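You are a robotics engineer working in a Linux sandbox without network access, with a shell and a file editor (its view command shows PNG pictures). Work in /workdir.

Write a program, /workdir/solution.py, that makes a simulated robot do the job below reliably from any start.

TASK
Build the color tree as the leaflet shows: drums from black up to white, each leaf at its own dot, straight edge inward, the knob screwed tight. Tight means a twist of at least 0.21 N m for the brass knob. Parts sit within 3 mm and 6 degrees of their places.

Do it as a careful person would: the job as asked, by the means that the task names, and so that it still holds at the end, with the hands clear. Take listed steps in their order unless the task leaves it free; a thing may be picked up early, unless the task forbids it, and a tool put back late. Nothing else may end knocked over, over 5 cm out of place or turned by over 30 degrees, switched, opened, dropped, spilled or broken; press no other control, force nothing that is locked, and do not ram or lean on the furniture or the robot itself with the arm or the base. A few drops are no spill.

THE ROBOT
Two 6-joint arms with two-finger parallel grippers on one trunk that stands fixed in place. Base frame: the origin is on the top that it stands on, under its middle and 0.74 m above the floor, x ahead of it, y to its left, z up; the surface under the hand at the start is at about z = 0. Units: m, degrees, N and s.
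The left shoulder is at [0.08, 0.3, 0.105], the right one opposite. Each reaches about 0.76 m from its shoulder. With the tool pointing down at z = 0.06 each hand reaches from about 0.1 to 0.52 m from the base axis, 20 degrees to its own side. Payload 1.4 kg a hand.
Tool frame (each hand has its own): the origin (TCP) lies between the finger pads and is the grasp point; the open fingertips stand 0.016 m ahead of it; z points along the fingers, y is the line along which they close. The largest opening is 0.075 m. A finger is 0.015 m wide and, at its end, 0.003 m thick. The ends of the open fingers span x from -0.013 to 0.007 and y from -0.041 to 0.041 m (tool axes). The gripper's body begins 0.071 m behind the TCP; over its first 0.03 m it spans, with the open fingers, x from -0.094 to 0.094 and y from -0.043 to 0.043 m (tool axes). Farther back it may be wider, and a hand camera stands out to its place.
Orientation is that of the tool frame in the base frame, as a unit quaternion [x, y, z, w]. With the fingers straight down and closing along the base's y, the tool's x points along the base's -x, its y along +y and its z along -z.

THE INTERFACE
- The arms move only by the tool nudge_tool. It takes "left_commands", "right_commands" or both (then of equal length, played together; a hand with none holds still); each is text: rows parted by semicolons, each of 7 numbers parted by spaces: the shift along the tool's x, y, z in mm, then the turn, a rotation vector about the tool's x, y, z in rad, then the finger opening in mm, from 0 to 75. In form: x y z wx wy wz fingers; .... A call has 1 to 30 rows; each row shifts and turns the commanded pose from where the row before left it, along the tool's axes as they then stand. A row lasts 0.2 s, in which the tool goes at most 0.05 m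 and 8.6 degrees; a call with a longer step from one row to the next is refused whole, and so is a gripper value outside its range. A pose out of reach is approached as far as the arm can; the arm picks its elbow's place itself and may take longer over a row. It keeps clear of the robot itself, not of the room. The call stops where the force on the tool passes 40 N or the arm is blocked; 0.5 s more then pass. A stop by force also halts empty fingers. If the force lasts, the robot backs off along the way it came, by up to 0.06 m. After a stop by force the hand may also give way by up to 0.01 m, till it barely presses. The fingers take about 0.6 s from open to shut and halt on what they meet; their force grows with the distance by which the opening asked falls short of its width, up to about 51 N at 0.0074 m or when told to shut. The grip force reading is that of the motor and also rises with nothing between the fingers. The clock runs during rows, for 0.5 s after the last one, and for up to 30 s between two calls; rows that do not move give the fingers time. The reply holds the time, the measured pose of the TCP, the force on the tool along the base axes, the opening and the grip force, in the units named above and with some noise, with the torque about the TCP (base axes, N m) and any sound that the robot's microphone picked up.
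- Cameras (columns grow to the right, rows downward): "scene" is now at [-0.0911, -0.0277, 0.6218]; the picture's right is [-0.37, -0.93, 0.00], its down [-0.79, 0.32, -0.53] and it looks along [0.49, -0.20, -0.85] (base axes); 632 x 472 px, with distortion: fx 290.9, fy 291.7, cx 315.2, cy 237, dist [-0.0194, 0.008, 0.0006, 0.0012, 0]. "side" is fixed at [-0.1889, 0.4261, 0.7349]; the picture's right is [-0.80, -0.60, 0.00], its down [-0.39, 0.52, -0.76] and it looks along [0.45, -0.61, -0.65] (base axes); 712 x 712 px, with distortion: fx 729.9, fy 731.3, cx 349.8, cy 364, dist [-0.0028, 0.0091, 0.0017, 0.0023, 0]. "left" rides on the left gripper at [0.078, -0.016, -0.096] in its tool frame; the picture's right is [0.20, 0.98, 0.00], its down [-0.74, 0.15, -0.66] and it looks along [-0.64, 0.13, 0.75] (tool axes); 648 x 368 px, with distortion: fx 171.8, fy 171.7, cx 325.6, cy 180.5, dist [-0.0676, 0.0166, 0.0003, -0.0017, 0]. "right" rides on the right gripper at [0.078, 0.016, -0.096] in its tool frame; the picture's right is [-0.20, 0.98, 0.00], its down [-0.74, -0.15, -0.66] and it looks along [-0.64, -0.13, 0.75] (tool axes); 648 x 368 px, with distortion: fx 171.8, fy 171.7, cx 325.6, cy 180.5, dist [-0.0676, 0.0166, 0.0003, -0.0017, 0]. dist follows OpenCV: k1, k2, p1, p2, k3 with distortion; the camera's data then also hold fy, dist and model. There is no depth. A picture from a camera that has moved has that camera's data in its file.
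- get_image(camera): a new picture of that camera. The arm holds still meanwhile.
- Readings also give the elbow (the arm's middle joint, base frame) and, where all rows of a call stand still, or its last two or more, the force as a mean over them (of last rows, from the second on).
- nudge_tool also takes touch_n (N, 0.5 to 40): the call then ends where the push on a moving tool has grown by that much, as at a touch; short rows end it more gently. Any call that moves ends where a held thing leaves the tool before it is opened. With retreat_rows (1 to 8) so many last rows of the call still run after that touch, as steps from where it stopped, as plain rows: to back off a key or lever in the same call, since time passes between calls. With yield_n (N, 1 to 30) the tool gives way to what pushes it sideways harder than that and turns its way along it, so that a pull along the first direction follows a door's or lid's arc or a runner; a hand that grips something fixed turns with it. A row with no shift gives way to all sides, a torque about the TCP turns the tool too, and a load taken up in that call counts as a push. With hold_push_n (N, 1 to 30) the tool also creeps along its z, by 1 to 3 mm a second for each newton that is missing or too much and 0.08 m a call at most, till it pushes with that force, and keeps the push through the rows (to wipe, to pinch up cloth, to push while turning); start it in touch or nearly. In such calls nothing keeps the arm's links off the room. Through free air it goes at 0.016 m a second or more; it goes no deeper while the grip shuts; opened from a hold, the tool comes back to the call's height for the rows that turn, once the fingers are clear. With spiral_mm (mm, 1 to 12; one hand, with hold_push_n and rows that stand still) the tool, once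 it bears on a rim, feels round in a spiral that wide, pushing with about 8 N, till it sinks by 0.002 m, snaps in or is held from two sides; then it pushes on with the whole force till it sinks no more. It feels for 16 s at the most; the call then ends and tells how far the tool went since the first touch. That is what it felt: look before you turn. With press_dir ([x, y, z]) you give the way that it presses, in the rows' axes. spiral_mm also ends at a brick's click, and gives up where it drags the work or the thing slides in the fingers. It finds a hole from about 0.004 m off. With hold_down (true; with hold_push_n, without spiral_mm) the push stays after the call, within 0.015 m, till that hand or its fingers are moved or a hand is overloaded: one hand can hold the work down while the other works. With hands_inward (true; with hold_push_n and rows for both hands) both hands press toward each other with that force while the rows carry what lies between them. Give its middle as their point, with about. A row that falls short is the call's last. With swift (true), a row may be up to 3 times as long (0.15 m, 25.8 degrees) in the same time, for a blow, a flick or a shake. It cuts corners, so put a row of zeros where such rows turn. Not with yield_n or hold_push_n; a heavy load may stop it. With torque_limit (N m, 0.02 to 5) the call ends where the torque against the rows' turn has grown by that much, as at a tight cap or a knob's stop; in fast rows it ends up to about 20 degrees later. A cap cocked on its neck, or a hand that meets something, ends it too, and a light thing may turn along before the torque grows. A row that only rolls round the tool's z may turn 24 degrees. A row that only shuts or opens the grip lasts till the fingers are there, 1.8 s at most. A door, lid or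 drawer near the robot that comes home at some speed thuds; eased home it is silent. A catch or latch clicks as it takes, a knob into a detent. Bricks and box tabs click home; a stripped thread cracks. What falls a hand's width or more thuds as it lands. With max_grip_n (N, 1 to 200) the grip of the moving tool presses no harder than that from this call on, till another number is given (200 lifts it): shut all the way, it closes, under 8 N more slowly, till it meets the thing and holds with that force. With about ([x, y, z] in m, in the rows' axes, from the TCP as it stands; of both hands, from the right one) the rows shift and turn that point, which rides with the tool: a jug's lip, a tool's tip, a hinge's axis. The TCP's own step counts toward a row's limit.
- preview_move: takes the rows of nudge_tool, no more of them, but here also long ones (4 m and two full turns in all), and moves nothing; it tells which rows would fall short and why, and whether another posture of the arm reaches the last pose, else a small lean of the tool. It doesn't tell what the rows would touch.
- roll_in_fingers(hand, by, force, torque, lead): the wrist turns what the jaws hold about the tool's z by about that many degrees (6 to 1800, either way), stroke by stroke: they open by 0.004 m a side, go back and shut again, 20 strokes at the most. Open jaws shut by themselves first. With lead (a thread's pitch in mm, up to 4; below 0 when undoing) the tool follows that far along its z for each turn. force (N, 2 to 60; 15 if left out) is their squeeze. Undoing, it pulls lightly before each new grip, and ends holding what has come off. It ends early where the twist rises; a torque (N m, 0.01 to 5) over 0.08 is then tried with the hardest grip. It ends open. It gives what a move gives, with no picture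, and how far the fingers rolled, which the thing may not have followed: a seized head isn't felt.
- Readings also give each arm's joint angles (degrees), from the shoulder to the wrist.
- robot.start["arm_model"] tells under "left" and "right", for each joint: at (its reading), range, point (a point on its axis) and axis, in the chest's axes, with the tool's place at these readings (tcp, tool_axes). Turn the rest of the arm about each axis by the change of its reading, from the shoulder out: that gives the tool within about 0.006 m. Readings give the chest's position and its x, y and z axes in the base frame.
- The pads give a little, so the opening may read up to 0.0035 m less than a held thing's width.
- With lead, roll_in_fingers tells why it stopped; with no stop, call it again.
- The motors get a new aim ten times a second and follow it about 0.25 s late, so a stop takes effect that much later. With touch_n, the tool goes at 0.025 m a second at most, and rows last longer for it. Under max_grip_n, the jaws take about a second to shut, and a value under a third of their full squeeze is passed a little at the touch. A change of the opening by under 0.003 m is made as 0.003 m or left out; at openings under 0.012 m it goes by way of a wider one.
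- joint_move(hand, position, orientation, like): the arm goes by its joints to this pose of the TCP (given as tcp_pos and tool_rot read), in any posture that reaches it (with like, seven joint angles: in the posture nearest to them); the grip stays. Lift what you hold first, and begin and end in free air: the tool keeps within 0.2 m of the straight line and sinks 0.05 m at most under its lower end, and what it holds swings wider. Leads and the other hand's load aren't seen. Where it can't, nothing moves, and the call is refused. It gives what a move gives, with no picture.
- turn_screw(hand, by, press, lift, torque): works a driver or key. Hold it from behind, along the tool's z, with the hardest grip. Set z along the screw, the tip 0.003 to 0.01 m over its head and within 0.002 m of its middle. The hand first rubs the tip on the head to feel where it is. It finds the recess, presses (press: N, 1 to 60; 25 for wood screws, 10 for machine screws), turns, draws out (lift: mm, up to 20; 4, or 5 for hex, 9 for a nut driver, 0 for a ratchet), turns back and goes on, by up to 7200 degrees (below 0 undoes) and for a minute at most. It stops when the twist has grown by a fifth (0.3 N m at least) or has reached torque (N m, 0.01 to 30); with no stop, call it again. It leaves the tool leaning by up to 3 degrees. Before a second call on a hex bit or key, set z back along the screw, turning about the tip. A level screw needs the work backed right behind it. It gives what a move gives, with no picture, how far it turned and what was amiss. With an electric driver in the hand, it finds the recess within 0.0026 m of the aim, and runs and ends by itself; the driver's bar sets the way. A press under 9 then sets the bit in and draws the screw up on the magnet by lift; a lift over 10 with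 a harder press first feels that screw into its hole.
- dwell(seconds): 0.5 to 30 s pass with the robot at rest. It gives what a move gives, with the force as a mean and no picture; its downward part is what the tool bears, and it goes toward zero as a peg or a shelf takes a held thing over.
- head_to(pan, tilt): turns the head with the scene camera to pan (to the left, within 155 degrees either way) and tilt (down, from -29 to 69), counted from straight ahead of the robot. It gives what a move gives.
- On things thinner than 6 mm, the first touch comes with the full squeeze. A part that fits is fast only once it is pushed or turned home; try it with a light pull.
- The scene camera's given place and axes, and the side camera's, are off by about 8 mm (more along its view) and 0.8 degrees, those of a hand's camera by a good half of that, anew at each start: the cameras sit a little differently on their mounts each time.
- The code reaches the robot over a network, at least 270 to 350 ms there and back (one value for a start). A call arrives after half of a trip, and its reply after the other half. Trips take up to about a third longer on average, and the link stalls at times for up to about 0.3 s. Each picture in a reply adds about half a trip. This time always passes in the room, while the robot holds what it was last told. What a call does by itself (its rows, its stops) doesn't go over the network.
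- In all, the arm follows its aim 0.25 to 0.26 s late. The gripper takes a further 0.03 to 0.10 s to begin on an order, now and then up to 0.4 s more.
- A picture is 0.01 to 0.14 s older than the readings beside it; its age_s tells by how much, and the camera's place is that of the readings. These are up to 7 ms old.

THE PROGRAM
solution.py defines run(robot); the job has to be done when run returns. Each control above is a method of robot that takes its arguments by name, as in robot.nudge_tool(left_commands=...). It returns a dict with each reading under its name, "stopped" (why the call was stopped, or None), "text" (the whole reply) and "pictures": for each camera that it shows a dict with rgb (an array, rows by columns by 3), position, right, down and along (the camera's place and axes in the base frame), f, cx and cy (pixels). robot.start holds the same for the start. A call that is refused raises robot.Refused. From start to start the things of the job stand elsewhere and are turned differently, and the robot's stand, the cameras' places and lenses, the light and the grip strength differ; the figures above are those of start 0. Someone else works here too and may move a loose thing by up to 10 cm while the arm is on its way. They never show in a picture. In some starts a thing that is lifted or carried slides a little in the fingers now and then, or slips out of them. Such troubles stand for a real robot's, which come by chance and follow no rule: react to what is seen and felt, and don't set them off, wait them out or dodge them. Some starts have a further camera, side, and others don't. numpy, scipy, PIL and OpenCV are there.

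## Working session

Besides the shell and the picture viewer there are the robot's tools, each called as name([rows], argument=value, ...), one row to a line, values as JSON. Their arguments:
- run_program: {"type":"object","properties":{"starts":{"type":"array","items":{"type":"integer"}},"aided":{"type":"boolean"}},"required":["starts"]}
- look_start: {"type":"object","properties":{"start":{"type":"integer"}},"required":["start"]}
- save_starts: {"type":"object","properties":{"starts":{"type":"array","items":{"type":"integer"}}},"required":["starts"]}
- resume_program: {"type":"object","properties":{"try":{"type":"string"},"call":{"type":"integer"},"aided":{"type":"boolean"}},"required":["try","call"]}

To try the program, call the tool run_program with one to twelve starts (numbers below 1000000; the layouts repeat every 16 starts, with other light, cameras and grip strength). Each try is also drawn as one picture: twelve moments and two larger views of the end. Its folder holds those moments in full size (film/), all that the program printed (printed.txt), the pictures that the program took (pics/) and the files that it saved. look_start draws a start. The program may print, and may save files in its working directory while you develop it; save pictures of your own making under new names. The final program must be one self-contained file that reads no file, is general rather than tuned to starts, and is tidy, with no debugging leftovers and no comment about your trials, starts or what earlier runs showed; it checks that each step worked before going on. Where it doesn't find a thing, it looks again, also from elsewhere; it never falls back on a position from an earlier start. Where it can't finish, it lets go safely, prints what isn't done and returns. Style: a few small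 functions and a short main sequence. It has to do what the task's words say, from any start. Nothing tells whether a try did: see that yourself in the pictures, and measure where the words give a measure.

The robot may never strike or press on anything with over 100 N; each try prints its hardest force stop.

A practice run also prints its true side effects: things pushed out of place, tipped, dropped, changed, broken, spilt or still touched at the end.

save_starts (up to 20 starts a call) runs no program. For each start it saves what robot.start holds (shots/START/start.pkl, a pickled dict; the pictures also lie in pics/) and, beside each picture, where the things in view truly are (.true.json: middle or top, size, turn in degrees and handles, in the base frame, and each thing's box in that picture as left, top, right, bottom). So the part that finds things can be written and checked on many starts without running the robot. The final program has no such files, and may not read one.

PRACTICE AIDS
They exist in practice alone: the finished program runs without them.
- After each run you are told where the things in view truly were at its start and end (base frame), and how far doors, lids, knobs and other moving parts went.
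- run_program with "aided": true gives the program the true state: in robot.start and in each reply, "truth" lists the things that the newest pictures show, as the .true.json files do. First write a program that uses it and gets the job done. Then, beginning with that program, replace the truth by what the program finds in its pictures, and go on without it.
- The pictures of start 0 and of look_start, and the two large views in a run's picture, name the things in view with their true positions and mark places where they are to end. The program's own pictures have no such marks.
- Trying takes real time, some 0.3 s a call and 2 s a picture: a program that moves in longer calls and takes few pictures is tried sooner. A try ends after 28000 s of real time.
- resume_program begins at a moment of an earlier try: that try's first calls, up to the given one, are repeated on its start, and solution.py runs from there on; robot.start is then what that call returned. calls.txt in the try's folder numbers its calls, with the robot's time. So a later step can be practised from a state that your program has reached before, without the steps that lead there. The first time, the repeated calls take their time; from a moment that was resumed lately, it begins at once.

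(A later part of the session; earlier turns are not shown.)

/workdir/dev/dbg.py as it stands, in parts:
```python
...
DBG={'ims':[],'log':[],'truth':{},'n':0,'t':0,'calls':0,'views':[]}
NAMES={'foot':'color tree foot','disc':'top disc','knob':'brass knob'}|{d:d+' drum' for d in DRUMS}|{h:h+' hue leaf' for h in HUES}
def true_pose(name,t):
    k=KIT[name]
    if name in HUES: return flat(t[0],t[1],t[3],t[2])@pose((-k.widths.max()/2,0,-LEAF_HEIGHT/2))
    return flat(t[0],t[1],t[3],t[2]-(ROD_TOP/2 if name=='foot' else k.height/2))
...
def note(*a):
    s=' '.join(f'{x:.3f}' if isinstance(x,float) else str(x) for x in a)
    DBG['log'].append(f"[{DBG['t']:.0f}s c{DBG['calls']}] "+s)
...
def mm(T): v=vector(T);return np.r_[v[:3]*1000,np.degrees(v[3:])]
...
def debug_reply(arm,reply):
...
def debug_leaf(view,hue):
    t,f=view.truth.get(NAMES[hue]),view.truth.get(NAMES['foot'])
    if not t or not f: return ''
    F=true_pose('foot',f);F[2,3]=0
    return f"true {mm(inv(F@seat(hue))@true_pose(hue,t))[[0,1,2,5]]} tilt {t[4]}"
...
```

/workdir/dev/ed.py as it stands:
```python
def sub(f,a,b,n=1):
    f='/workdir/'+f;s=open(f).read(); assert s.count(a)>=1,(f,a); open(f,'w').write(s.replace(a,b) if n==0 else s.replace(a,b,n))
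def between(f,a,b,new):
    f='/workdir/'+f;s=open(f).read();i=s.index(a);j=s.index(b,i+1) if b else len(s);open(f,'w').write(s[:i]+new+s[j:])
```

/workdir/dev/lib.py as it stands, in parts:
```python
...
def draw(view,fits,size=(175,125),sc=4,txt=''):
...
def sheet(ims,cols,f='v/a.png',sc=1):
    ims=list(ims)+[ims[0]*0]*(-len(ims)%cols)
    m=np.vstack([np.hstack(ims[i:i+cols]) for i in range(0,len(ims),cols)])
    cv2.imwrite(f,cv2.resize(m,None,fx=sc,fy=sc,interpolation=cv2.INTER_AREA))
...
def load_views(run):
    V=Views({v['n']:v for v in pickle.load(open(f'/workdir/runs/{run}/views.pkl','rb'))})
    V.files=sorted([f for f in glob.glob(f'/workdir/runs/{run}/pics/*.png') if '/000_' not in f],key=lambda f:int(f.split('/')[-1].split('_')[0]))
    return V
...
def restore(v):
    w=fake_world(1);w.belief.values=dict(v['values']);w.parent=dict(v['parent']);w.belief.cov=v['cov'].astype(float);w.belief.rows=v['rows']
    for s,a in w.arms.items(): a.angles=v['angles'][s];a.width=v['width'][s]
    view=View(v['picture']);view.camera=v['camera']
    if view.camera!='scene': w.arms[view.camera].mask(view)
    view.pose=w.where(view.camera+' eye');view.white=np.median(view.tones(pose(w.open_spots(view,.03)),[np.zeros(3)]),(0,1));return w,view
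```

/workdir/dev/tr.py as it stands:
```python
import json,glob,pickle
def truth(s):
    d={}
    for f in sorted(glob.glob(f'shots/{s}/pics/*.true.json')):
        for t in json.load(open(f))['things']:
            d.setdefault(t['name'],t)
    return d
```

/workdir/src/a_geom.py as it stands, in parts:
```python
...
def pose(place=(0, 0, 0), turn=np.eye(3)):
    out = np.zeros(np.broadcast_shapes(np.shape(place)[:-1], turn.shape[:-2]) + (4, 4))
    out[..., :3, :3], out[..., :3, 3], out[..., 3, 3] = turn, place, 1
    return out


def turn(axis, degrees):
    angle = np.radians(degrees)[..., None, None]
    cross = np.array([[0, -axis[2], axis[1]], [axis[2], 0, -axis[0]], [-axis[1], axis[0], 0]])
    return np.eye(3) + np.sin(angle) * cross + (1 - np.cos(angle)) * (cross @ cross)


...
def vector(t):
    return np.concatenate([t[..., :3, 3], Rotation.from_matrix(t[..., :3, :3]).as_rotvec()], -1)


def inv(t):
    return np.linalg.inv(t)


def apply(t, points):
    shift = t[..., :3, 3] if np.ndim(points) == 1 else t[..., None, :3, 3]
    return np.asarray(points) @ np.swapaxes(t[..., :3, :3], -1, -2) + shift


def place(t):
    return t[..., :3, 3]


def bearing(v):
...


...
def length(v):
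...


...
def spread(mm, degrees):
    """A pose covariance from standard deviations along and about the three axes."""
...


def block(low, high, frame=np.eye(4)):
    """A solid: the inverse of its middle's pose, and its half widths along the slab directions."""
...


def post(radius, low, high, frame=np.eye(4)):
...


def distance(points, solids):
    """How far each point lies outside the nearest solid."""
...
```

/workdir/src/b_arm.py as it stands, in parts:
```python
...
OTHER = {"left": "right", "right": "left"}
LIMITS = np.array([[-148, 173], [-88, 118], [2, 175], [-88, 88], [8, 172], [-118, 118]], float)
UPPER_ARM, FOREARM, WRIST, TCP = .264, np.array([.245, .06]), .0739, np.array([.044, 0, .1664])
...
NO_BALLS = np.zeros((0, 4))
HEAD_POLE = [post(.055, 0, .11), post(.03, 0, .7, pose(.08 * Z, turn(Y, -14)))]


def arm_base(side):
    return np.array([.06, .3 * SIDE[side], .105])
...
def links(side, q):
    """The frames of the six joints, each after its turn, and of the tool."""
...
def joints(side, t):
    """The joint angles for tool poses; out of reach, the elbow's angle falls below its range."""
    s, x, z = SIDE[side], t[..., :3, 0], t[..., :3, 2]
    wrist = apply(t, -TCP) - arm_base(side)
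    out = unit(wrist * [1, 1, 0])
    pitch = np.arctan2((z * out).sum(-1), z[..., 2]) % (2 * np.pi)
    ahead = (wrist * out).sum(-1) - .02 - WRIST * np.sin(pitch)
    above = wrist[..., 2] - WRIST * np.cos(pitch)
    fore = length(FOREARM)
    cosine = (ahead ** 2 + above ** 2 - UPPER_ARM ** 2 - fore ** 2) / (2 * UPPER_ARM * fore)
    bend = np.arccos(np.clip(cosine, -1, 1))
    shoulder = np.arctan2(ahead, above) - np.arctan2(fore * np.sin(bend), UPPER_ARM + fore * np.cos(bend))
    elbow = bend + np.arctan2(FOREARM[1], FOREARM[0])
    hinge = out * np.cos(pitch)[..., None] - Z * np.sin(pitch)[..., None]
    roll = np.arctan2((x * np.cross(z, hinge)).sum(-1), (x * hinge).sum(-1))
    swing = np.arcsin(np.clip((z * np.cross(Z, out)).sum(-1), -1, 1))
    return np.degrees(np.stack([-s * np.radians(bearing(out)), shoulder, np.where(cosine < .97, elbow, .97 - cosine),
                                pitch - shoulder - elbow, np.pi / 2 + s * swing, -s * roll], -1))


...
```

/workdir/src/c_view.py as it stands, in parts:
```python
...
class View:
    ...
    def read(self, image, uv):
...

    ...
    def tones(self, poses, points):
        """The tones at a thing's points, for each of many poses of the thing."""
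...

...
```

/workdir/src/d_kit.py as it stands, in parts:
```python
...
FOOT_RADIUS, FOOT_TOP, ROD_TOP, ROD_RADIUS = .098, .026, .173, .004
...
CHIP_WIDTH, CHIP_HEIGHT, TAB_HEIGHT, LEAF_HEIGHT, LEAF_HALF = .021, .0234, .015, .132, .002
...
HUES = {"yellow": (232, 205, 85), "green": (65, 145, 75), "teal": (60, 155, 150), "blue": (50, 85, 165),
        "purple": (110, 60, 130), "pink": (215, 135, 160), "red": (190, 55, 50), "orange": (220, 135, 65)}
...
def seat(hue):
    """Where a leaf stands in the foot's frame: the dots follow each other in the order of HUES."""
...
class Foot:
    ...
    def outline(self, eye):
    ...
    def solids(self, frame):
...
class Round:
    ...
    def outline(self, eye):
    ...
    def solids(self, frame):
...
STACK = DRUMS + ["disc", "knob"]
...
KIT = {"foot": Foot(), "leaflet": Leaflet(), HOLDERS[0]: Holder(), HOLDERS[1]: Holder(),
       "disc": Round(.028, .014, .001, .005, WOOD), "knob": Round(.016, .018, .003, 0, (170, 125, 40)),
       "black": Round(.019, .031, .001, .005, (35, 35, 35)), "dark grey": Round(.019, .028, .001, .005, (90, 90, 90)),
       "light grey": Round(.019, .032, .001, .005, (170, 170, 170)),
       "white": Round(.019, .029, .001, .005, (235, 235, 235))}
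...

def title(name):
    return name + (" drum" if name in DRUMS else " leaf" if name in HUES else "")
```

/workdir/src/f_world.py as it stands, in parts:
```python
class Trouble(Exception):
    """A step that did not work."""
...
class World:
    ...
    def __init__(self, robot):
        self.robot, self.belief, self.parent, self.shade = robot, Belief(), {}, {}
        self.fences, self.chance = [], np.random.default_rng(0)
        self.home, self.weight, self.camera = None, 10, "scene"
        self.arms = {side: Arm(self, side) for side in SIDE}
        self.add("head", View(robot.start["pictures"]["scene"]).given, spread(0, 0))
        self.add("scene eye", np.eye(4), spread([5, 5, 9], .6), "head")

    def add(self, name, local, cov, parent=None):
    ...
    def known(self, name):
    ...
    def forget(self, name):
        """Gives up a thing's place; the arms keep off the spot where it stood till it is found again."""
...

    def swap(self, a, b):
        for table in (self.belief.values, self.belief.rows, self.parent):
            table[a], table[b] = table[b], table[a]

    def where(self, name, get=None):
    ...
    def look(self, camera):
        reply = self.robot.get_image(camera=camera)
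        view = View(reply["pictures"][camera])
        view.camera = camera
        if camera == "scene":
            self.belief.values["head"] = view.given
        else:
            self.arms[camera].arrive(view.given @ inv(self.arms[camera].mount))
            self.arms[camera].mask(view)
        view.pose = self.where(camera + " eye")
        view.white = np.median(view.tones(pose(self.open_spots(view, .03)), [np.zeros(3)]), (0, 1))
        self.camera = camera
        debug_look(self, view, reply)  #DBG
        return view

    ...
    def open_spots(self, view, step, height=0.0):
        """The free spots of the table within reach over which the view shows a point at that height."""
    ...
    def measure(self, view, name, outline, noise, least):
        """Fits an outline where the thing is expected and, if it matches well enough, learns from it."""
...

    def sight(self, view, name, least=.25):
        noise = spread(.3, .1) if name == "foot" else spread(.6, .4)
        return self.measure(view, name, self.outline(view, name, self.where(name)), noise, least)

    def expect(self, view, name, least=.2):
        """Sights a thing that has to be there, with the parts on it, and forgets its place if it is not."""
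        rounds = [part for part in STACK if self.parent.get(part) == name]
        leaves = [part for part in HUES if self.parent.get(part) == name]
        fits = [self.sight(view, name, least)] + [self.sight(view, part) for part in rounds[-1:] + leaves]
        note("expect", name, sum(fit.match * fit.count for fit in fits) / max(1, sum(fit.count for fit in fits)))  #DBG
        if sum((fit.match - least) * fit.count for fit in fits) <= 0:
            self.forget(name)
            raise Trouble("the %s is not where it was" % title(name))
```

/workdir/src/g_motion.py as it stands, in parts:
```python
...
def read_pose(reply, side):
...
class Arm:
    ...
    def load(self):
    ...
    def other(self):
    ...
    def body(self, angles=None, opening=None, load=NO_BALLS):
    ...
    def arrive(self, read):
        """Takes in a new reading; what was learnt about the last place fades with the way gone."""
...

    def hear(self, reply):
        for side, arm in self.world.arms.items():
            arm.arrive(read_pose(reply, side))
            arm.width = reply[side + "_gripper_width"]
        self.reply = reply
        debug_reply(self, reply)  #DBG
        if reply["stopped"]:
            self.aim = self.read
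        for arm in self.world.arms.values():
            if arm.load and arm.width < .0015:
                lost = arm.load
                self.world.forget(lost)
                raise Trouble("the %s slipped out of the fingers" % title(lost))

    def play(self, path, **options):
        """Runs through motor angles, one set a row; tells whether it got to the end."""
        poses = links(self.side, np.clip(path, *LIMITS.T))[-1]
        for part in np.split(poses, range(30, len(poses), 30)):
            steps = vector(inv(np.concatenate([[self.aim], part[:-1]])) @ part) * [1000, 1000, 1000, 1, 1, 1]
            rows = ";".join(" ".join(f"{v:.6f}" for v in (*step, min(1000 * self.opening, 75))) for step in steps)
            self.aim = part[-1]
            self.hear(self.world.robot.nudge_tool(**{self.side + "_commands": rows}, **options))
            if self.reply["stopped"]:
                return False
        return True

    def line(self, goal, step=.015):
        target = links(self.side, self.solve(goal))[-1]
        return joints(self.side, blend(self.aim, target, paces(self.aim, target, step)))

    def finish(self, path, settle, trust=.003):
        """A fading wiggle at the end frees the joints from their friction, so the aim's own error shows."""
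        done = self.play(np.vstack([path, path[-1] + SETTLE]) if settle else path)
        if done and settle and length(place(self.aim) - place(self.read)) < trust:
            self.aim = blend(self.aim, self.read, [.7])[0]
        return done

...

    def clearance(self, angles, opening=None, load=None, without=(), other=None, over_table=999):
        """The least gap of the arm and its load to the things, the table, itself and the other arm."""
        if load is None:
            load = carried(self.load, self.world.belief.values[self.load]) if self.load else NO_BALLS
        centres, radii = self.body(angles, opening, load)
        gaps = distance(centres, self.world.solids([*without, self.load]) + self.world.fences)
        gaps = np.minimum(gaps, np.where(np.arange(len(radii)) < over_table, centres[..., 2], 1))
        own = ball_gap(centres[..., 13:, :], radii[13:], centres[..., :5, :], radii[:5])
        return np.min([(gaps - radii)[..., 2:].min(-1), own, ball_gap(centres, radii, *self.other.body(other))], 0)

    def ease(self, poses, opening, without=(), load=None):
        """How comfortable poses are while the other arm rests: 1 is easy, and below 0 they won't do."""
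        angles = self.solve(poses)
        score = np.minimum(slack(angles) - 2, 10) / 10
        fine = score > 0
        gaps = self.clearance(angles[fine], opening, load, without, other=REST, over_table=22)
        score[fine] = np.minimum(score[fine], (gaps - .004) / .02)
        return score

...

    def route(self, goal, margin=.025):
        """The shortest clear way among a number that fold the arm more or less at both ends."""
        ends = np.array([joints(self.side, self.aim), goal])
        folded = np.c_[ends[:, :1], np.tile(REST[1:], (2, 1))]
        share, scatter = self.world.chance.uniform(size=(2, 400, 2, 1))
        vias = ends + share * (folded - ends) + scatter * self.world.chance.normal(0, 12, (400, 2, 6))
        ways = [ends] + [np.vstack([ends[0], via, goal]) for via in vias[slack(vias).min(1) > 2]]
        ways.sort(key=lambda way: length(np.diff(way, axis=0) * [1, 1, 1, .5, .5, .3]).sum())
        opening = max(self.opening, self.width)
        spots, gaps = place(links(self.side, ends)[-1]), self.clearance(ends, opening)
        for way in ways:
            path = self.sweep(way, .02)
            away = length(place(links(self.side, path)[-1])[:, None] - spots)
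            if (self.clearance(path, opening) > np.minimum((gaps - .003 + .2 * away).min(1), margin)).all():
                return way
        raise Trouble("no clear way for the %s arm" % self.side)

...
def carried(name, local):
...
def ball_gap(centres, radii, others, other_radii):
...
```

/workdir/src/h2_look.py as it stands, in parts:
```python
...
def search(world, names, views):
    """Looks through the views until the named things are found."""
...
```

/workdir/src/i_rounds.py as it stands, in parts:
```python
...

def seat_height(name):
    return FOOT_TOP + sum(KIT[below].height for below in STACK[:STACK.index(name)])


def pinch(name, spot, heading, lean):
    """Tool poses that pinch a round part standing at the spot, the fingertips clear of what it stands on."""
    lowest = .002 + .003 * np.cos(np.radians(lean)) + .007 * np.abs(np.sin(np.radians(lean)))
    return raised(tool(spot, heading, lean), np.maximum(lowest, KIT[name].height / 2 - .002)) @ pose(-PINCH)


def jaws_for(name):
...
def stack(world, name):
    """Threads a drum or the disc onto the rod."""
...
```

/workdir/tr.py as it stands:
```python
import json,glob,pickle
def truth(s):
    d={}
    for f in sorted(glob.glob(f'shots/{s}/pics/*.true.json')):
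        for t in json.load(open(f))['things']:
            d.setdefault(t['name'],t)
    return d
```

```bash
cd /workdir; sed -n 31,60p dev/lib.py | cut -c1-220; cat > dev/t36.py <<'EOF'
from lib import *
import re
# leaf-in-hand error along leaf axes relative to the foot at the last look before insertion
for f in sorted(glob.glob(f'runs/{sys.argv[1]}*/views.pkl')):
    V=pickle.load(open(f,'rb'));last={}
    for v in V:
        for h in HUES:
            if v['parent'].get(h)==v['camera'] and 'foot' in v['where'] and NAMES[h] in v['truth'] and NAMES['foot'] in v['truth']:
                rel=inv(v['where']['foot']@seat(h))@v['where'][h]
                if length(place(rel))<.04: last[h]=v
    s=''
    for h,v in last.items():
        F=true_pose('foot',v['truth'][NAMES['foot']]);F[2,3]=0
        mid=np.array([KIT[h].widths.max()/2,0,LEAF_HEIGHT/2])
        b=apply(inv(v['where']['foot']@seat(h))@v['where'][h],mid);t=apply(inv(F@seat(h)),np.array(v['truth'][NAMES[h]][:3]))
        s+=f' {h[:2]}{((t-b)*1000).round().astype(int)}'
    print(f.split('/')[1][4:],s)
EOF
python3 dev/t36.py 019 2>&1 | cut -c1-220 | head -20
```

```text
    w=World(Fake(n));seed(w,LAYOUTS[n%16],0)
    w.add('leaflet',flat(*LEAFLETS[n%16]),spread(3,1));w.fence_in()
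    for a in w.arms.values(): a.angles=REST;a.aim=a.read=links(a.side,a.angles)[-1]
    return w
class Views(dict):
    def __getitem__(s,n):
        v=dict.__getitem__(s,n)
        return dict(v,picture=dict(v['picture'],rgb=cv2.imread(s.files[n-1])[...,::-1].copy()))
def load_views(run):
    V=Views({v['n']:v for v in pickle.load(open(f'/workdir/runs/{run}/views.pkl','rb'))})
    V.files=sorted([f for f in glob.glob(f'/workdir/runs/{run}/pics/*.png') if '/000_' not in f],key=lambda f:int(f.split('/')[-1].split('_')[0]))
    return V
def fit_tiles(run,ids):
    out=[]
    for i in ids:
        m=cv2.imread(f'/workdir/runs/{run}/fits{i//20:02d}.jpg');r,c=divmod(i%20,5);out.append(m[r*300:r*300+300,c*300:c*300+300])
    return out
def crop(v,box=None,sc=1,g=1):
    im=v['picture']['rgb'][...,::-1]
    if box: im=im[box[1]:box[3],box[0]:box[2]]
    im=cv2.resize((255*(im/255)**g).astype(np.uint8),None,fx=sc,fy=sc,interpolation=cv2.INTER_CUBIC)
    cv2.putText(im,str(v['n']),(4,14),0,.5,(0,255,255),1)
    return im
def restore(v):
    w=fake_world(1);w.belief.values=dict(v['values']);w.parent=dict(v['parent']);w.belief.cov=v['cov'].astype(float);w.belief.rows=v['rows']
    for s,a in w.arms.items(): a.angles=v['angles'][s];a.width=v['width'][s]
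    view=View(v['picture']);view.camera=v['camera']
    if view.camera!='scene': w.arms[view.camera].mask(view)
    view.pose=w.where(view.camera+' eye');view.white=np.median(view.tones(pose(w.open_spots(view,.03)),[np.zeros(3)]),(0,1));return w,view
start1  gr[-1  1  1] bl[ 1  0 -2] te[-1 -1  0] pu[1 0 1] ye[-1 -1  2]
start10  te[-2  1  1] bl[-4  1 -2] gr[-1  0  1] ye[-1 -1  1] pu[ 0 -1  1] pi[-1  0 -2] re[-1 -1 -2] or[-5 -1 -1]
start14  bl[ 0 -1  0] te[2 0 1] gr[-1 -1  0] ye[-3  0  0] pu[0 1 0] pi[-1  0 -1] re[0 0 0] or[-2 -1  1]
start15  te[-2  0  1] bl[-2  0 -1] gr[0 0 1] ye[-1  2  2] pu[-2  0  0]
start2  gr[0 0 2] te[-2 -1  0] bl[-1  0 -1] pu[ 1 -1  2] ye[-1  1  2] re[ 0 -1  1] pi[0 0 0] or[-3 -1  0]
start3 
start4 
start5 
start6  gr[0 1 1] bl[-2 -1  0] te[-4 -1 -1] pu[ 0 -1  1] ye[ 0 -1  1] or[ 0 -1  1] pi[-1  1 -2] re[ 0  0 -2]
start7  gr[-2  1  0] te[-1  1  0] bl[0 1 0] pu[-2  1 -1] ye[-1  0  0] re[1 0 0] or[-1  0 -1]
start8  te[-6 -1 -2] bl[-6  1  0]
```

```bash
cd /workdir; cat > dev/t37.py <<'EOF'
from lib import *
import re
# how a held thing truly moved in the hand between looks by that hand's camera (believed tool, true thing)
for f in sorted(glob.glob(f'runs/{sys.argv[1]}*/views.pkl')):
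    V=pickle.load(open(f,'rb'));out=[];prev={}
    L=open(f.replace('views.pkl','log.txt')).read().split('\n')
    for l in L:
        m=re.search(r'fit #(\d+) (\d+) ([lr]) ([a-z ]+) ([\d.]+)/(\d+) (BAD)? ?inn \[(.*?)\]',l)
        if not m: continue
        v=V[int(m[2])-1];name=m[4]
        if v['parent'].get(name)==v['camera']:
            inn=np.array(m[8].split(),float)
            if length(inn[:3])>2.6 or length(inn[3:])>3.5 or m[7]: out.append(f"#{m[1]} {name} {m[5]}{m[7] or ''} {inn.round().astype(int)}")
    print(f.split('/')[1][4:],'; '.join(out))
EOF
python3 dev/t37.py 019 2>&1 | cut -c1-700 | head -20
```

```text
start1 
start10 #52 dark grey 0.24BAD [ 1 -1  2  3 -1  0]; #110 blue 0.32 [2 0 1 0 1 0]; #157 green 0.18BAD [0 1 2 0 1 0]; #300 red 0.16BAD [-2  0  0  0  0  0]
start14 
start15 #44 dark grey 0.24BAD [0 0 0 0 0 0]
start2 #146 blue 0.47 [-3  0  1  0  2  0]
start3 
start4 
start5 
start6 
start7 #51 dark grey 0.31 [ 2 -2  2  4  1  0]
start8 #47 dark grey 0.44 [-2 -1 -3  1  0  0]; #79 teal 0.46 [ 3 -1  3  0  2  0]
```

```bash
cd /workdir; grep -h " set " runs/019*/log.txt | sed 's/.*set //' | awk '{printf "%s | ", $0; if (NR%2==0) print ""}' | tr -s ' ' | cut -c1-200 | head -32; echo; for s in 1 2 6 7 8 10 14 15; do echo -n "$s: "; grep -A8 "\] low " runs/019_start$s/log.txt | grep "fit" | sed -E 's/.*fit (#[0-9]+ )?[0-9]+ [lr] ([a-z ]+) ([0-9.]+\/[0-9]+).*/\2 \3/' | tr '\n' ';'; echo; done; grep -h "stroke [0-9]" runs/019_start2/log.txt | cut -c1-120 | sed -n '1,3p;22,26p'
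```

```text
green [ 0. -0. -0.4 0. -0. 0.1] true [-1.1 0.8 -0. 0. ] tilt 1 | blue [ 0. -0.1 -0.2 0. -0. 0.1] true [-0.2 -0.7 -0. 0. ] tilt 1 | 
teal [ 0.1 -0. -0.4 -0.3 0.4 -0.3] true [ 0.1 -0.3 -0. 0. ] tilt 1 | purple [ 0. -0. -0.3 -0.2 0.4 0.1] true [-0.2 -0.9 -0. 0. ] tilt 1 | 
yellow [0. 0. 0. 0. 0. 0.] true [-0.8 -0.5 -0. -0. ] tilt 1 | teal [ 0.1 -0.1 -0.5 -0.2 0.3 -0. ] true [-0.1 0.1 -0. 0. ] tilt 1 | 
blue [-0.1 0.1 -0.4 -0. -0.2 -0.2] true [ 0.2 -0. -0. 0. ] tilt 1 | green [ 0.1 0. -0.2 -0.8 -0.1 -0.3] true [ 0.3 -0.1 -0. 0. ] tilt 1 | 
yellow [-0. -0.1 -0.4 -0.3 0.5 0.2] true [-0.1 0.3 -0. 0. ] tilt 1 | purple [-0.2 0. -0.6 0.8 0.2 -0.2] true [ 0.1 -0.4 -0. -0. ] tilt 1 | 
pink [ 0. -0. 0. 0. 0. 0.] true [ 0.2 0. -0. -0. ] tilt 1 | red [-0. 0.1 -0.3 -0. 0. -0.3] true [ 0.1 -0.4 -0. 0. ] tilt 0 | 
orange [ 0.2 0.2 -0.3 0. 0. 0.3] true [-0.5 0.3 -0. 0. ] tilt 1 | blue [-0.1 -0. -0.2 0.1 0. 0. ] true [ 0.5 -0.3 -0. 0. ] tilt 1 | 
teal [ 0.1 0.1 -0.3 -0.2 0.2 -0.2] true [ 0.5 -0. -0. 0. ] tilt 1 | green [ 0. -0. 0. 0. 0. 0.] true [ 0. -0. -0. 0.] tilt 1 | 
yellow [0. 0. 0. 0. 0. 0.] true [ 0.5 -1. -0. 0. ] tilt 1 | purple [-0.1 0. -0.3 -0.3 0.2 0.1] true [-0.2 0.5 -0. 0. ] tilt 1 | 
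pink [ 0. 0.1 -0.6 0.3 0.6 -0.1] true [ 0.2 0. -0. 0. ] tilt 1 | red [-0. -0. -0.4 -0.1 0. 0.2] true [ 0.5 -0.9 -0. 1. ] tilt 0 | 
orange [ 0.1 0.1 -0.5 -0.9 0.4 0.2] true [ 6.1 -0.4 -0. 0. ] tilt 6 | teal [ 0.1 -0. -0.4 -0.2 0.4 -0.2] true [ 0.9 -0.5 -0. 0. ] tilt 1 | 
blue [ 0.1 0. 0.1 -0.3 0. -0.4] true [ 0.1 -0.7 -0. 0. ] tilt 1 | green [-0. -0. -0.5 -0.2 0.1 -0.2] true [ 0.4 0.7 -0. 0. ] tilt 1 | 
yellow [ 0.1 -0. -0.2 0.4 0.5 -0.2] true [ 0.2 1.1 -0. -0. ] tilt 1 | purple [-0.1 -0. -0.4 -0.1 0.1 -0.3] true [ 0.2 -0.1 -0. 0. ] tilt 1 | 
green [ 0. -0. 0. 0. 0. 0.] true [-0.2 0.4 -0. -0. ] tilt 1 | teal [ 0.1 -0. -0.4 -0.2 0.3 -0.1] true [ 0.6 0.1 -0. 0. ] tilt 1 | 
blue [-0. 0.1 -0.2 0. -0.1 -0.1] true [-0.6 -0.2 -0. -0. ] tilt 1 | purple [ 0. -0.1 -0.4 -0.1 0.1 0. ] true [-0.6 -0.2 -0. 0. ] tilt 1 | 
yellow [0. 0. 0. 0. 0. 0.] true [-0.6 -0.2 -0. -0. ] tilt 1 | red [-0.3 0. -0.7 -0.1 -0.1 -0.1] true [ 0.2 -0.9 -0. 0. ] tilt 1 | 
pink [ 0. -0. 0. 0. 0. 0.] true [ 0.5 -1.1 -0. 0. ] tilt 1 | orange [ 0.2 0.2 -0.2 0.1 0.2 0.2] true [-0.5 -0.4 -0. -1. ] tilt 1 | 
green [ 0.1 0. -0.5 0. 0.6 0.3] true [-0.2 0.4 -0. -0. ] tilt 1 | blue [-0.1 0. -0.2 -0.3 0. -0.3] true [-0. -0.4 -0. -1. ] tilt 0 | 
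teal [ 0.2 -0. -0.3 -0.2 0.4 -0.5] true [ 0.6 -0.6 -0. -1. ] tilt 1 | purple [ 0.1 -0.1 -0.2 -0.1 0.3 0. ] true [-0.5 -1.4 -0. 0. ] tilt 1 | 
yellow [0. 0. 0. 0. 0. 0.] true [ 0.3 -1.4 -0. 0. ] tilt 1 | orange [ 0.1 0. -0.3 -0. 0.5 -0.1] true [ 0.7 -1. -0. 0. ] tilt 1 | 
pink [ 0. -0. 0. 0. 0. 0.] true [-0.3 0.2 -0. 0. ] tilt 1 | red [-0. -0. 0.2 1.4 -0.2 0.3] true [-0.3 -2.1 -0. 1. ] tilt 1 | 
green [ 0. -0. -0.5 0.1 0.3 0. ] true [ 0.1 0.4 -0. 0. ] tilt 1 | teal [ 0.2 0. -0.1 -0.1 0.1 -0.1] true [ 0.4 0.7 -0. 0. ] tilt 1 | 
blue [-0. -0. -0.2 -0.3 0. -0.3] true [ 0.4 0.9 -0. -0. ] tilt 1 | purple [ 0.1 0.1 -0.1 -0.2 0. -0.2] true [ 0.2 0.1 -0. -0. ] tilt 1 | 
yellow [ 0.1 -0. -0.2 0. 0.1 0.1] true [-0.5 -0.4 -0. 0. ] tilt 1 | red [ 0. -0.1 -0.3 2. 0.6 0.1] true [-0.1 -2.3 -0. 0. ] tilt 3 | 
orange [ 0.1 0.1 -0.4 0. 0.2 -0.2] true [-0.3 0.2 -0. 0. ] tilt 1 | teal [ 0.1 -0.2 -0.5 -0. 0.3 -0.1] true [-0.3 0.2 -0. 0. ] tilt 1 | 

1: black 0.43/31;dark grey 0.35/49;light grey 0.40/61;white 0.47/65;white 0.49/58;second holder 0.39/54;green 0.28/75;
2: black 0.47/29;dark grey 0.57/65;dark grey 0.36/48;light grey 0.44/66;light grey 0.49/60;white 0.43/65;white 0.51/58;second holder 0.46/51;green 0.32/75;disc 0.31/54;knob 0.43/49;
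6: black 0.43/25;dark grey 0.22/65;dark grey 0.46/50;light grey 0.42/67;light grey 0.34/59;white 0.39/64;white 0.41/58;first holder 0.30/50;green 0.25/75;disc 0.26/53;
7: black 0.48/28;dark grey 0.34/65;dark grey 0.40/45;light grey 0.54/67;light grey 0.47/60;white 0.43/64;white 0.43/58;foot 0.58/93;white 0.52/58;
8: black 0.56/14;dark grey 0.27/65;dark grey 0.46/28;light grey 0.53/67;light grey 0.46/60;white 0.51/65;white 0.51/58;first holder 0.31/51;teal 0.51/65;
10: black 0.60/12;dark grey 0.44/65;dark grey 0.37/57;light grey 0.47/66;light grey 0.46/61;white 0.37/65;white 0.41/59;foot 0.45/89;white 0.39/59;
14: black 0.47/30;dark grey 0.40/61;dark grey 0.39/43;light grey 0.47/59;white 0.41/64;white 0.46/57;first holder 0.38/50;blue 0.44/76;disc 0.28/54;knob 0.49/49;
15: black 0.47/59;dark grey 0.43/55;light grey 0.53/66;light grey 0.40/60;white 0.51/64;white 0.52/57;foot 0.56/112;white 0.47/59;
[1340s c530] stroke 0 True 88.496 0.377 165.117 [0.387, -0.167, 0.176, -39.0, 0]
[1359s c536] stroke 1 True 88.564 0.126 164.809 [0.387, -0.167, 0.176, -127.0, 0]
[1377s c542] stroke 2 True 88.649 -0.118 164.501 [0.387, -0.167, 0.175, 142.0, 0]
[1728s c656] stroke 21 True 88.692 -0.014 160.000 [0.388, -0.167, 0.169, -126.0, 0]
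[1746s c662] stroke 22 True 88.826 -0.082 160.000 [0.388, -0.167, 0.169, 142.0, 0]
[1764s c668] stroke 23 True 88.683 0.003 160.000 [0.388, -0.167, 0.169, 52.0, 0]
```

```bash
cd /workdir; cat > dev/t38.py <<'EOF'
from lib import *
# true offsets of seated leaves over time
for f in sorted(glob.glob(f'runs/{sys.argv[1]}*/views.pkl')):
    V=pickle.load(open(f,'rb'));hist={}
    for v in V:
        if NAMES['foot'] not in v['truth']: continue
        F=true_pose('foot',v['truth'][NAMES['foot']]);F[2,3]=0
        for h in HUES:
            t=v['truth'].get(NAMES[h])
            if t and v['parent'].get(h)=='foot':
                e=apply(inv(F@seat(h)),np.array(t[:3]))-[KIT[h].widths.max()/2,0,LEAF_HEIGHT/2]
                hist.setdefault(h,[]).append((v['n'],*(e*1000).round(1),t[4]))
    for h,H in hist.items():
        H=np.array(H);bad=(length(H[:,1:4])>2.4)|(H[:,4]>2)
        if bad.any(): print(f.split('/')[1][4:],h,len(H),'bad',bad.sum(),'first',H[bad][0],'last bad',H[bad][-1],'last',H[-1])
EOF
python3 dev/t38.py 019 2>&1 | cut -c1-220 | head -20; n=$(grep -n "set orange" runs/019_start14/log.txt | head -1 | cut -d: -f1); sed -n "$((n-26)),$((n))p" runs/019_start14/log.txt | cut -c1-170
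```

```text
start14 orange 51 bad 7 first [170.    6.1  -0.4   0.    6. ] last bad [176.    6.1  -0.4   0.    6. ] last [220.    0.9  -0.    0.    1. ]
start7 red 28 bad 28 first [141.   -0.1  -2.3   0.    3. ] last bad [168.    0.   -2.8   0.    3. ] last [168.    0.   -2.8   0.    3. ]
[1294s c502]   fit #322 169 r red 0.59/70  inn [ 0.2  0.2 -0.2 -0.2 -0.1  0.1]  vs truth [ 0.6 -2.2 -0.8] [-0.5 -0.4 -0.3] tilt 0
[1294s c502] expect foot 0.495
[1294s c502]   fit #323 169 r orange 0.46/39  inn [ 0.1 -0.   0.2  0.1  0.1  0. ]  vs truth [-2.4  3.5  4.7] [-0.3  6.9  0.2] tilt 6
[1298s c503]      right at [318.  84. 104.] err [ 1.2  1.2 -2.5] 0.1 F [0.  0.1 0. ] M [0.01, 0.01, 0.03] w 0.003 59.300
[1298s c503] over orange [-2.7  1.5 17.4 -0.1  7.1 -0.1]
[1301s c504]      right at [318.  82.  94.] err [1.3 1.4 0.7] 0.6 F [ 0.4  1.1 -0.4] M [0.0, 0.0, -0.04] w 0.003 58.600
[1301s c504] corner orange [ 0.2  0.3  6.9 -0.2  6.3 -0.3]
[1305s c505]      right at [315.  89.  94.] err [-0.3  9.   6. ] 2.7 F [-1.2  0.8 -0.5] M [0.09, 0.0, 0.01] w 0.003 58.500
[1305s c505] upright orange [ 2.3  0.9  4.7  0.1 -1.1 -0.2]
[1309s c506]      right at [314.  89.  87.] err [ 2.2  7.6 13.3] 3.3 F [ 0.  -1.5  0.4] M [0.09, 0.03, -0.03] w 0.003 59.200
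[1309s c506] down orange [ 0.8  0.2 -1.8  0.  -0.1 -0.1]
[1312s c507]      right at [315.  89.  91.] err [ 0.7 -0.1  1.8] 0.2 F [ 0.1  1.  -0.4] M [-0.02, 0.0, 0.01] w 0.003 59.200
[1312s c507] eased orange [ 0.4  0.7  1.8  0.1 -0.1 -0.1]
[1314s c508]      right at [315.  90.  91.] err [0.7 0.8 2.2] 0.2 F [ 1.5  1.  -0.6] M [0.01, -0.01, -0.01] w 0.020 0.000
[1316s c509]      right at [334.  47. 120.] err [-0.4  0.6 -8.5] 0.9 F [-0.8  0.3 -0.6] M [0.03, -0.01, -0.04] w 0.020 0.000
[1316s c510]   fit #324 170 r foot 0.39/34  inn [ 0.7  0.5 -0.1  0.  -0.  -0.1]  vs truth [ 0.2 -2.1 -0.5] [-0.   0.   0.1] tilt 0
[1316s c510]   fit 170 r white 0.00/0
[1316s c510]   fit #325 170 r yellow 0.30/65  inn [-0.3 -0.4 -0.   0.   0.1 -0.1]  vs truth [-1.2 -1.7 -0.9] [ 0.3  0.9 -0.1] tilt 1
[1316s c510]   fit 170 r green 0.00/0
[1316s c510]   fit 170 r teal 0.00/0
[1316s c510]   fit 170 r blue 0.00/0
[1316s c510]   fit 170 r purple 0.00/0
[1316s c510]   fit 170 r pink 0.00/0
[1316s c510]   fit #326 170 r red 0.57/61  inn [ 0.1  0.2  0.2 -0.1 -0.   0.1]  vs truth [ 0.8 -2.1 -0.5] [-0.5 -0.3 -0.3] tilt 0
[1316s c510]   fit #327 170 r orange 0.32/77  inn [ 0.2  0.2 -0.8 -0.9  0.5  0.3]  vs truth [-2.4  3.4 -0.8] [-0.9  0.5  0.5] tilt 6
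[1316s c510] expect foot 0.390
[1316s c510] set orange [ 0.1  0.1 -0.5 -0.9  0.4  0.2] true [ 6.1 -0.4 -0.   0. ] tilt 6
```

```bash
cd /workdir; cat > dev/t39.py <<'EOF'
from lib import *
ims=[]
for run,ns,h in (('019_start14',(170,171,175,176),'orange'),('019_start7',(141,142,150),'red'),('019_start14',(150,163),'pink')):
    V=load_views(run)
    for n in ns:
        v=V[n];w,view=restore(v);view.n=n;view.truth=v['truth']
        if v['parent'][h]!='foot': continue
        w.sight(view,'foot',.15)
        w.add(h,seat(h),spread([1,.4,2],[2.5,3.5,.7]),'foot')
        f=w.sight(view,h,.15)
        mid=np.array([KIT[h].widths.max()/2,0,LEAF_HEIGHT/2])
        print(run,n,v['camera'],round(f.match,2),f.count,mm(inv(seat(h))@w.belief.values[h]),(apply(inv(seat(h))@w.belief.values[h],mid)-mid)*1000,debug_leaf(view,h))
        if hasattr(f,'uv'): ims.append(draw(view,[f],(160,160),3,str(n)))
sheet(ims[:6],3)
EOF
python3 dev/t39.py 2>&1 | cut -c1-220 | head -20
```

```text
019_start14 170 right 0.34 77 [-0.3   0.06  0.8  -0.51  4.4   0.01] [ 4.64  0.64 -2.62] true [ 6.09 -0.35 -0.    0.  ] tilt 6
019_start14 171 left 0 0 [-0.  0.  0.  0.  0.  0.] [-0.  0.  0.] true [ 6.09 -0.35 -0.    0.  ] tilt 6
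019_start14 175 left 0.55 28 [ 0.35 -0.02  1.62  0.59  4.08 -0.15] [ 4.95 -0.8  -1.54] true [ 6.09 -0.35 -0.    0.  ] tilt 6
019_start14 176 left 0.5 18 [ 0.31 -0.04  1.33  1.25  0.73 -0.16] [ 1.14 -1.59  0.77] true [ 6.09 -0.35 -0.    0.  ] tilt 6
019_start7 141 left 0.4 76 [ 0.   -0.09 -0.14  2.08  0.96  0.01] [ 1.11 -2.47 -0.9 ] true [-0.07 -2.34 -0.    0.  ] tilt 3
019_start7 142 right 0 0 [0. 0. 0. 0. 0. 0.] [0. 0. 0.] true [-0.07 -2.34 -0.    0.  ] tilt 3
019_start7 150 right 0 0 [0. 0. 0. 0. 0. 0.] [0. 0. 0.] true [-0.07 -2.34 -0.    0.  ] tilt 3
019_start14 150 right 0.4 70 [-0.17  0.03 -0.5  -0.96 -0.13  0.01] [-0.33  1.14 -0.41] true [ 0.71 -0.15 -0.    0.  ] tilt 1
019_start14 163 right 0.4 37 [-0.24  0.01 -0.56 -0.47 -0.18  0.02] [-0.45  0.56 -0.43] true [ 0.71 -0.15 -0.    0.  ] tilt 1
```

View /workdir/v/a.png

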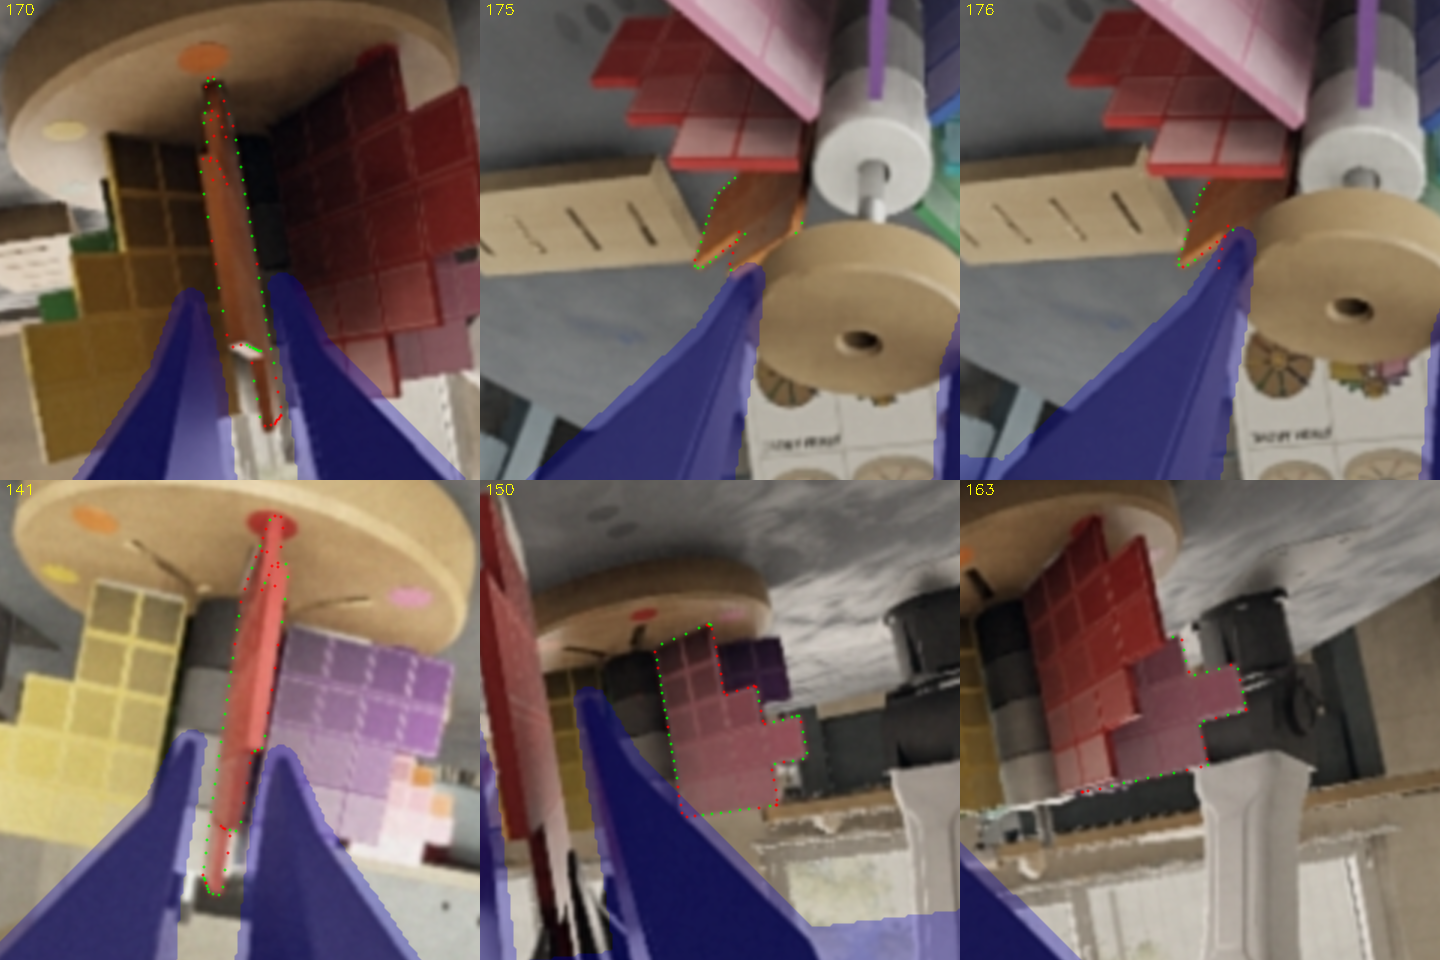

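```bash
cd /workdir; cp -r src src_019
cd dev; cat ed.py; python3 - <<'EOF'
from ed import *
# ---- kinematics
sub('b_arm','[-88, 118], [2, 175]','[-88, 118], [20, 175]')
sub('b_arm','''    elbow = bend + np.arctan2(FOREARM[1], FOREARM[0])
''','''    elbow = bend + np.arctan2(FOREARM[1], FOREARM[0]) - np.maximum(cosine - 1, 0)
''')
sub('b_arm','''    return np.degrees(np.stack([-s * np.radians(bearing(out)), shoulder, np.where(cosine < .97, elbow, .97 - cosine),
                                pitch - shoulder - elbow, np.pi / 2 + s * swing, -s * roll], -1))''','''    return np.degrees(np.stack([-s * np.radians(bearing(out)), shoulder, elbow, pitch - shoulder - elbow,
                                np.pi / 2 + s * swing, -s * roll], -1))''')
sub('b_arm','''pose(.08 * Z, turn(Y, -14)))]
''','''pose(.08 * Z, turn(Y, -14)))]
STANDS = HEAD_POLE + [solid for y in (.3, -.3) for solid in (block((.005, y - .115, 0), (.125, y + .115, .058)),
                                                             post(.06, 0, .145, pose((.06, y, 0))))]
''')
# ---- world
sub('f_world','''        self.home, self.weight, self.camera = None, 10, "scene"
''','''        self.home, self.weight, self.camera = None, 10, "scene"
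        self.wariness, self.retakes, self.tight = 0, dict.fromkeys(HUES, 0), False
''')
sub('f_world','''    def swap(self''','''    def lose(self, name):
        """A round part that leaves the fingers on the rod slides down it; anything else has to be looked for."""
        if name in STACK and self.known("foot") and length(place(self.between("foot", name)())[:2]) < .006:
            self.add(name, pose(Z * landing(name)), spread([.5, .5, 3 if name == "knob" else 1], .5), "foot")
        else:
            self.forget(name)

    def swap(self''')
sub('f_world','''        view.white = np.median(view.tones(pose(self.open_spots(view, .03)), [np.zeros(3)]), (0, 1))
''','''        table = pose(self.open_spots(view, .03))
        view.white = np.median(view.tones(table, [np.zeros(3)]) if len(table) else view.tone, (0, 1))
''')
between('f_world','    def sight(self','        note("expect"','''    def sight(self, view, name, least=.15):
        noise = spread(.3, .1) if name == "foot" else spread(.6, .4)
        return self.measure(view, name, self.outline(view, name, self.where(name)), noise, least)

    def expect(self, view, name, least=.15):
        """Sights a thing that has to be there, with the parts on it, and forgets its place if it is not."""
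        rounds = [part for part in STACK if self.parent.get(part) == name]
        leaves = [part for part in HUES if self.parent.get(part) == name]
        fits = [self.sight(view, part, least) for part in [name] + rounds[-1:] + leaves]
''')
sub('d_kit','''def title(name):''','''def seat_height(name):
    return FOOT_TOP + sum(KIT[below].height for below in STACK[:STACK.index(name)])


def landing(name):
    """The height at which a part comes to rest on the rod; the knob is caught by its thread."""
    return ROD_TOP - .006 if name == "knob" else seat_height(name)


def title(name):''')
# ---- motion
between('g_motion','    def hear(self','    def line(self','''    def hear(self, reply):
        """Takes in a reply; where the robot has shied from itself, the next plans keep farther off."""
        for side, arm in self.world.arms.items():
            arm.arrive(read_pose(reply, side))
            arm.width = reply[side + "_gripper_width"]
        debug_reply(self, reply)  #DBG
        barred = "out of reach" in reply["text"]
        if reply["stopped"] or barred:
            self.aim = self.read
        for arm in self.world.arms.values():
            if arm.load and arm.width < .0015:
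                lost = arm.load
                self.world.lose(lost)
                raise Trouble("the %s slipped out of the fingers" % title(lost))
        if barred:
            self.world.wariness += np.clip(self.gap_to_robot(*self.body()), 0, .02)
            raise Trouble("the %s arm cannot get there" % self.side)

    def play(self, path, **options):
        """Runs through motor angles, one set a row; tells whether it got to the end."""
        poses = links(self.side, np.clip(path, *LIMITS.T))[-1]
        for part in np.split(poses, range(30, len(poses), 30)):
            steps = vector(inv(np.concatenate([[self.aim], part[:-1]])) @ part) * [1000, 1000, 1000, 1, 1, 1]
            rows = ";".join(" ".join(f"{v:.6f}" for v in (*step, min(1000 * self.opening, 75))) for step in steps)
            reply = self.world.robot.nudge_tool(**{self.side + "_commands": rows}, **options)
            self.aim = part[-1]
            self.hear(reply)
            if reply["stopped"]:
                return False
        return True

''')
sub('g_motion','settle, trust=.003):','settle, trust=.008):')
between('g_motion','    def clearance(self','    def ease(self','''    def gap_to_robot(self, centres, radii, other=None):
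        """The least gap of the arm's balls to the stands, its own upper arm and the other arm."""
        stout = radii + .012 * (radii > .025)
        gaps = [(distance(centres, STANDS) - stout)[..., 8:].min(-1), ball_gap(centres, stout, *self.other.body(other)),
                ball_gap(centres[..., 13:, :], stout[13:], centres[..., 2:5, :], radii[2:5])]
        return np.min(gaps, 0) - self.world.wariness

    def clearance(self, angles, opening=None, load=None, without=(), other=None, over_table=999):
        """The least gap of the arm and its load to the things, the table and the robot."""
        if load is None:
            load = carried(self.load, self.world.belief.values[self.load]) if self.load else NO_BALLS
        centres, radii = self.body(angles, opening, load)
        gaps = distance(centres, self.world.solids([*without, self.load]) + self.world.fences)
        gaps = np.minimum(gaps, np.where(np.arange(len(radii)) < over_table, centres[..., 2], 1))
        return np.minimum((gaps - radii)[..., 2:].min(-1), self.gap_to_robot(centres, radii, other))

''')
sub('g_motion','def route(self, goal, margin=.025):','def route(self, goal):')
sub('g_motion','''        for way in ways:
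''','''        for margin, way in itertools.product((.025, .01), ways):
''')
sub('g_motion','(gaps - .003 + .2 * away)','(gaps - .003 + 8 * margin * away)')
EOF
cd ..; grep -n "\.reply" src/* dev/dbg.py | head; grep -n "world.sight\|world.expect" src/h* src/i* src/j* | cut -c1-150
```

```text
def sub(f,a,b,n=1):
    f='/workdir/'+f;s=open(f).read(); assert s.count(a)>=1,(f,a); open(f,'w').write(s.replace(a,b) if n==0 else s.replace(a,b,n))
def between(f,a,b,new):
    f='/workdir/'+f;s=open(f).read();i=s.index(a);j=s.index(b,i+1) if b else len(s);open(f,'w').write(s[:i]+new+s[j:])
src/g_motion.py:86:        self.reply = reply
src/g_motion.py:104:            if self.reply["stopped"]:
src/h1_find.py:95:    world.sight(view, name, least=.15)
src/h2_look.py:30:        world.expect(view, "foot", .25)
src/h2_look.py:89:            if not world.sight(view, holder, least=.15).good:
src/i_rounds.py:65:        world.expect(view, name)
src/i_rounds.py:72:    world.expect(world.look(arm.side), name, .12)
src/i_rounds.py:80:    world.sight(world.look(arm.side), name)
src/i_rounds.py:98:            return world.expect(world.look(arm.side), name)
src/i_rounds.py:150:            world.expect(view, "foot")
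src/i_rounds.py:151:            world.sight(view, name)
src/i_rounds.py:181:    world.sight(world.look(arm.side), name)
src/i_rounds.py:209:        world.expect(view, "foot")
src/j_leaves.py:46:        world.sight(view, holder, .15)
src/j_leaves.py:47:        if not world.sight(view, hue).good:
src/j_leaves.py:51:    world.sight(world.look(arm.side), hue)
src/j_leaves.py:82:    return arm.world.sight(arm.world.look(arm.side), hue).good
src/j_leaves.py:95:        world.sight(world.look(taker.side), hue)
src/j_leaves.py:97:    world.sight(world.look(taker.side), hue)
src/j_leaves.py:103:    world.sight(world.look(giver.side), hue)
src/j_leaves.py:126:        world.expect(view, "foot")
src/j_leaves.py:127:        world.sight(view, hue)
src/j_leaves.py:147:    world.expect(view, "foot")
src/j_leaves.py:221:    world.expect(world.look(arm.side), "foot")
src/j_leaves.py:247:    world.expect(view, "foot")Traceback (most recent call last):
  File "<stdin>", line 3, in <module>
  File "/workdir/dev/ed.py", line 2, in sub
    f='/workdir/'+f;s=open(f).read(); assert s.count(a)>=1,(f,a); open(f,'w').write(s.replace(a,b) if n==0 else s.replace(a,b,n))
                      ~~~~^^^
FileNotFoundError: [Errno 2] No such file or directory: '/workdir/b_arm'
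```

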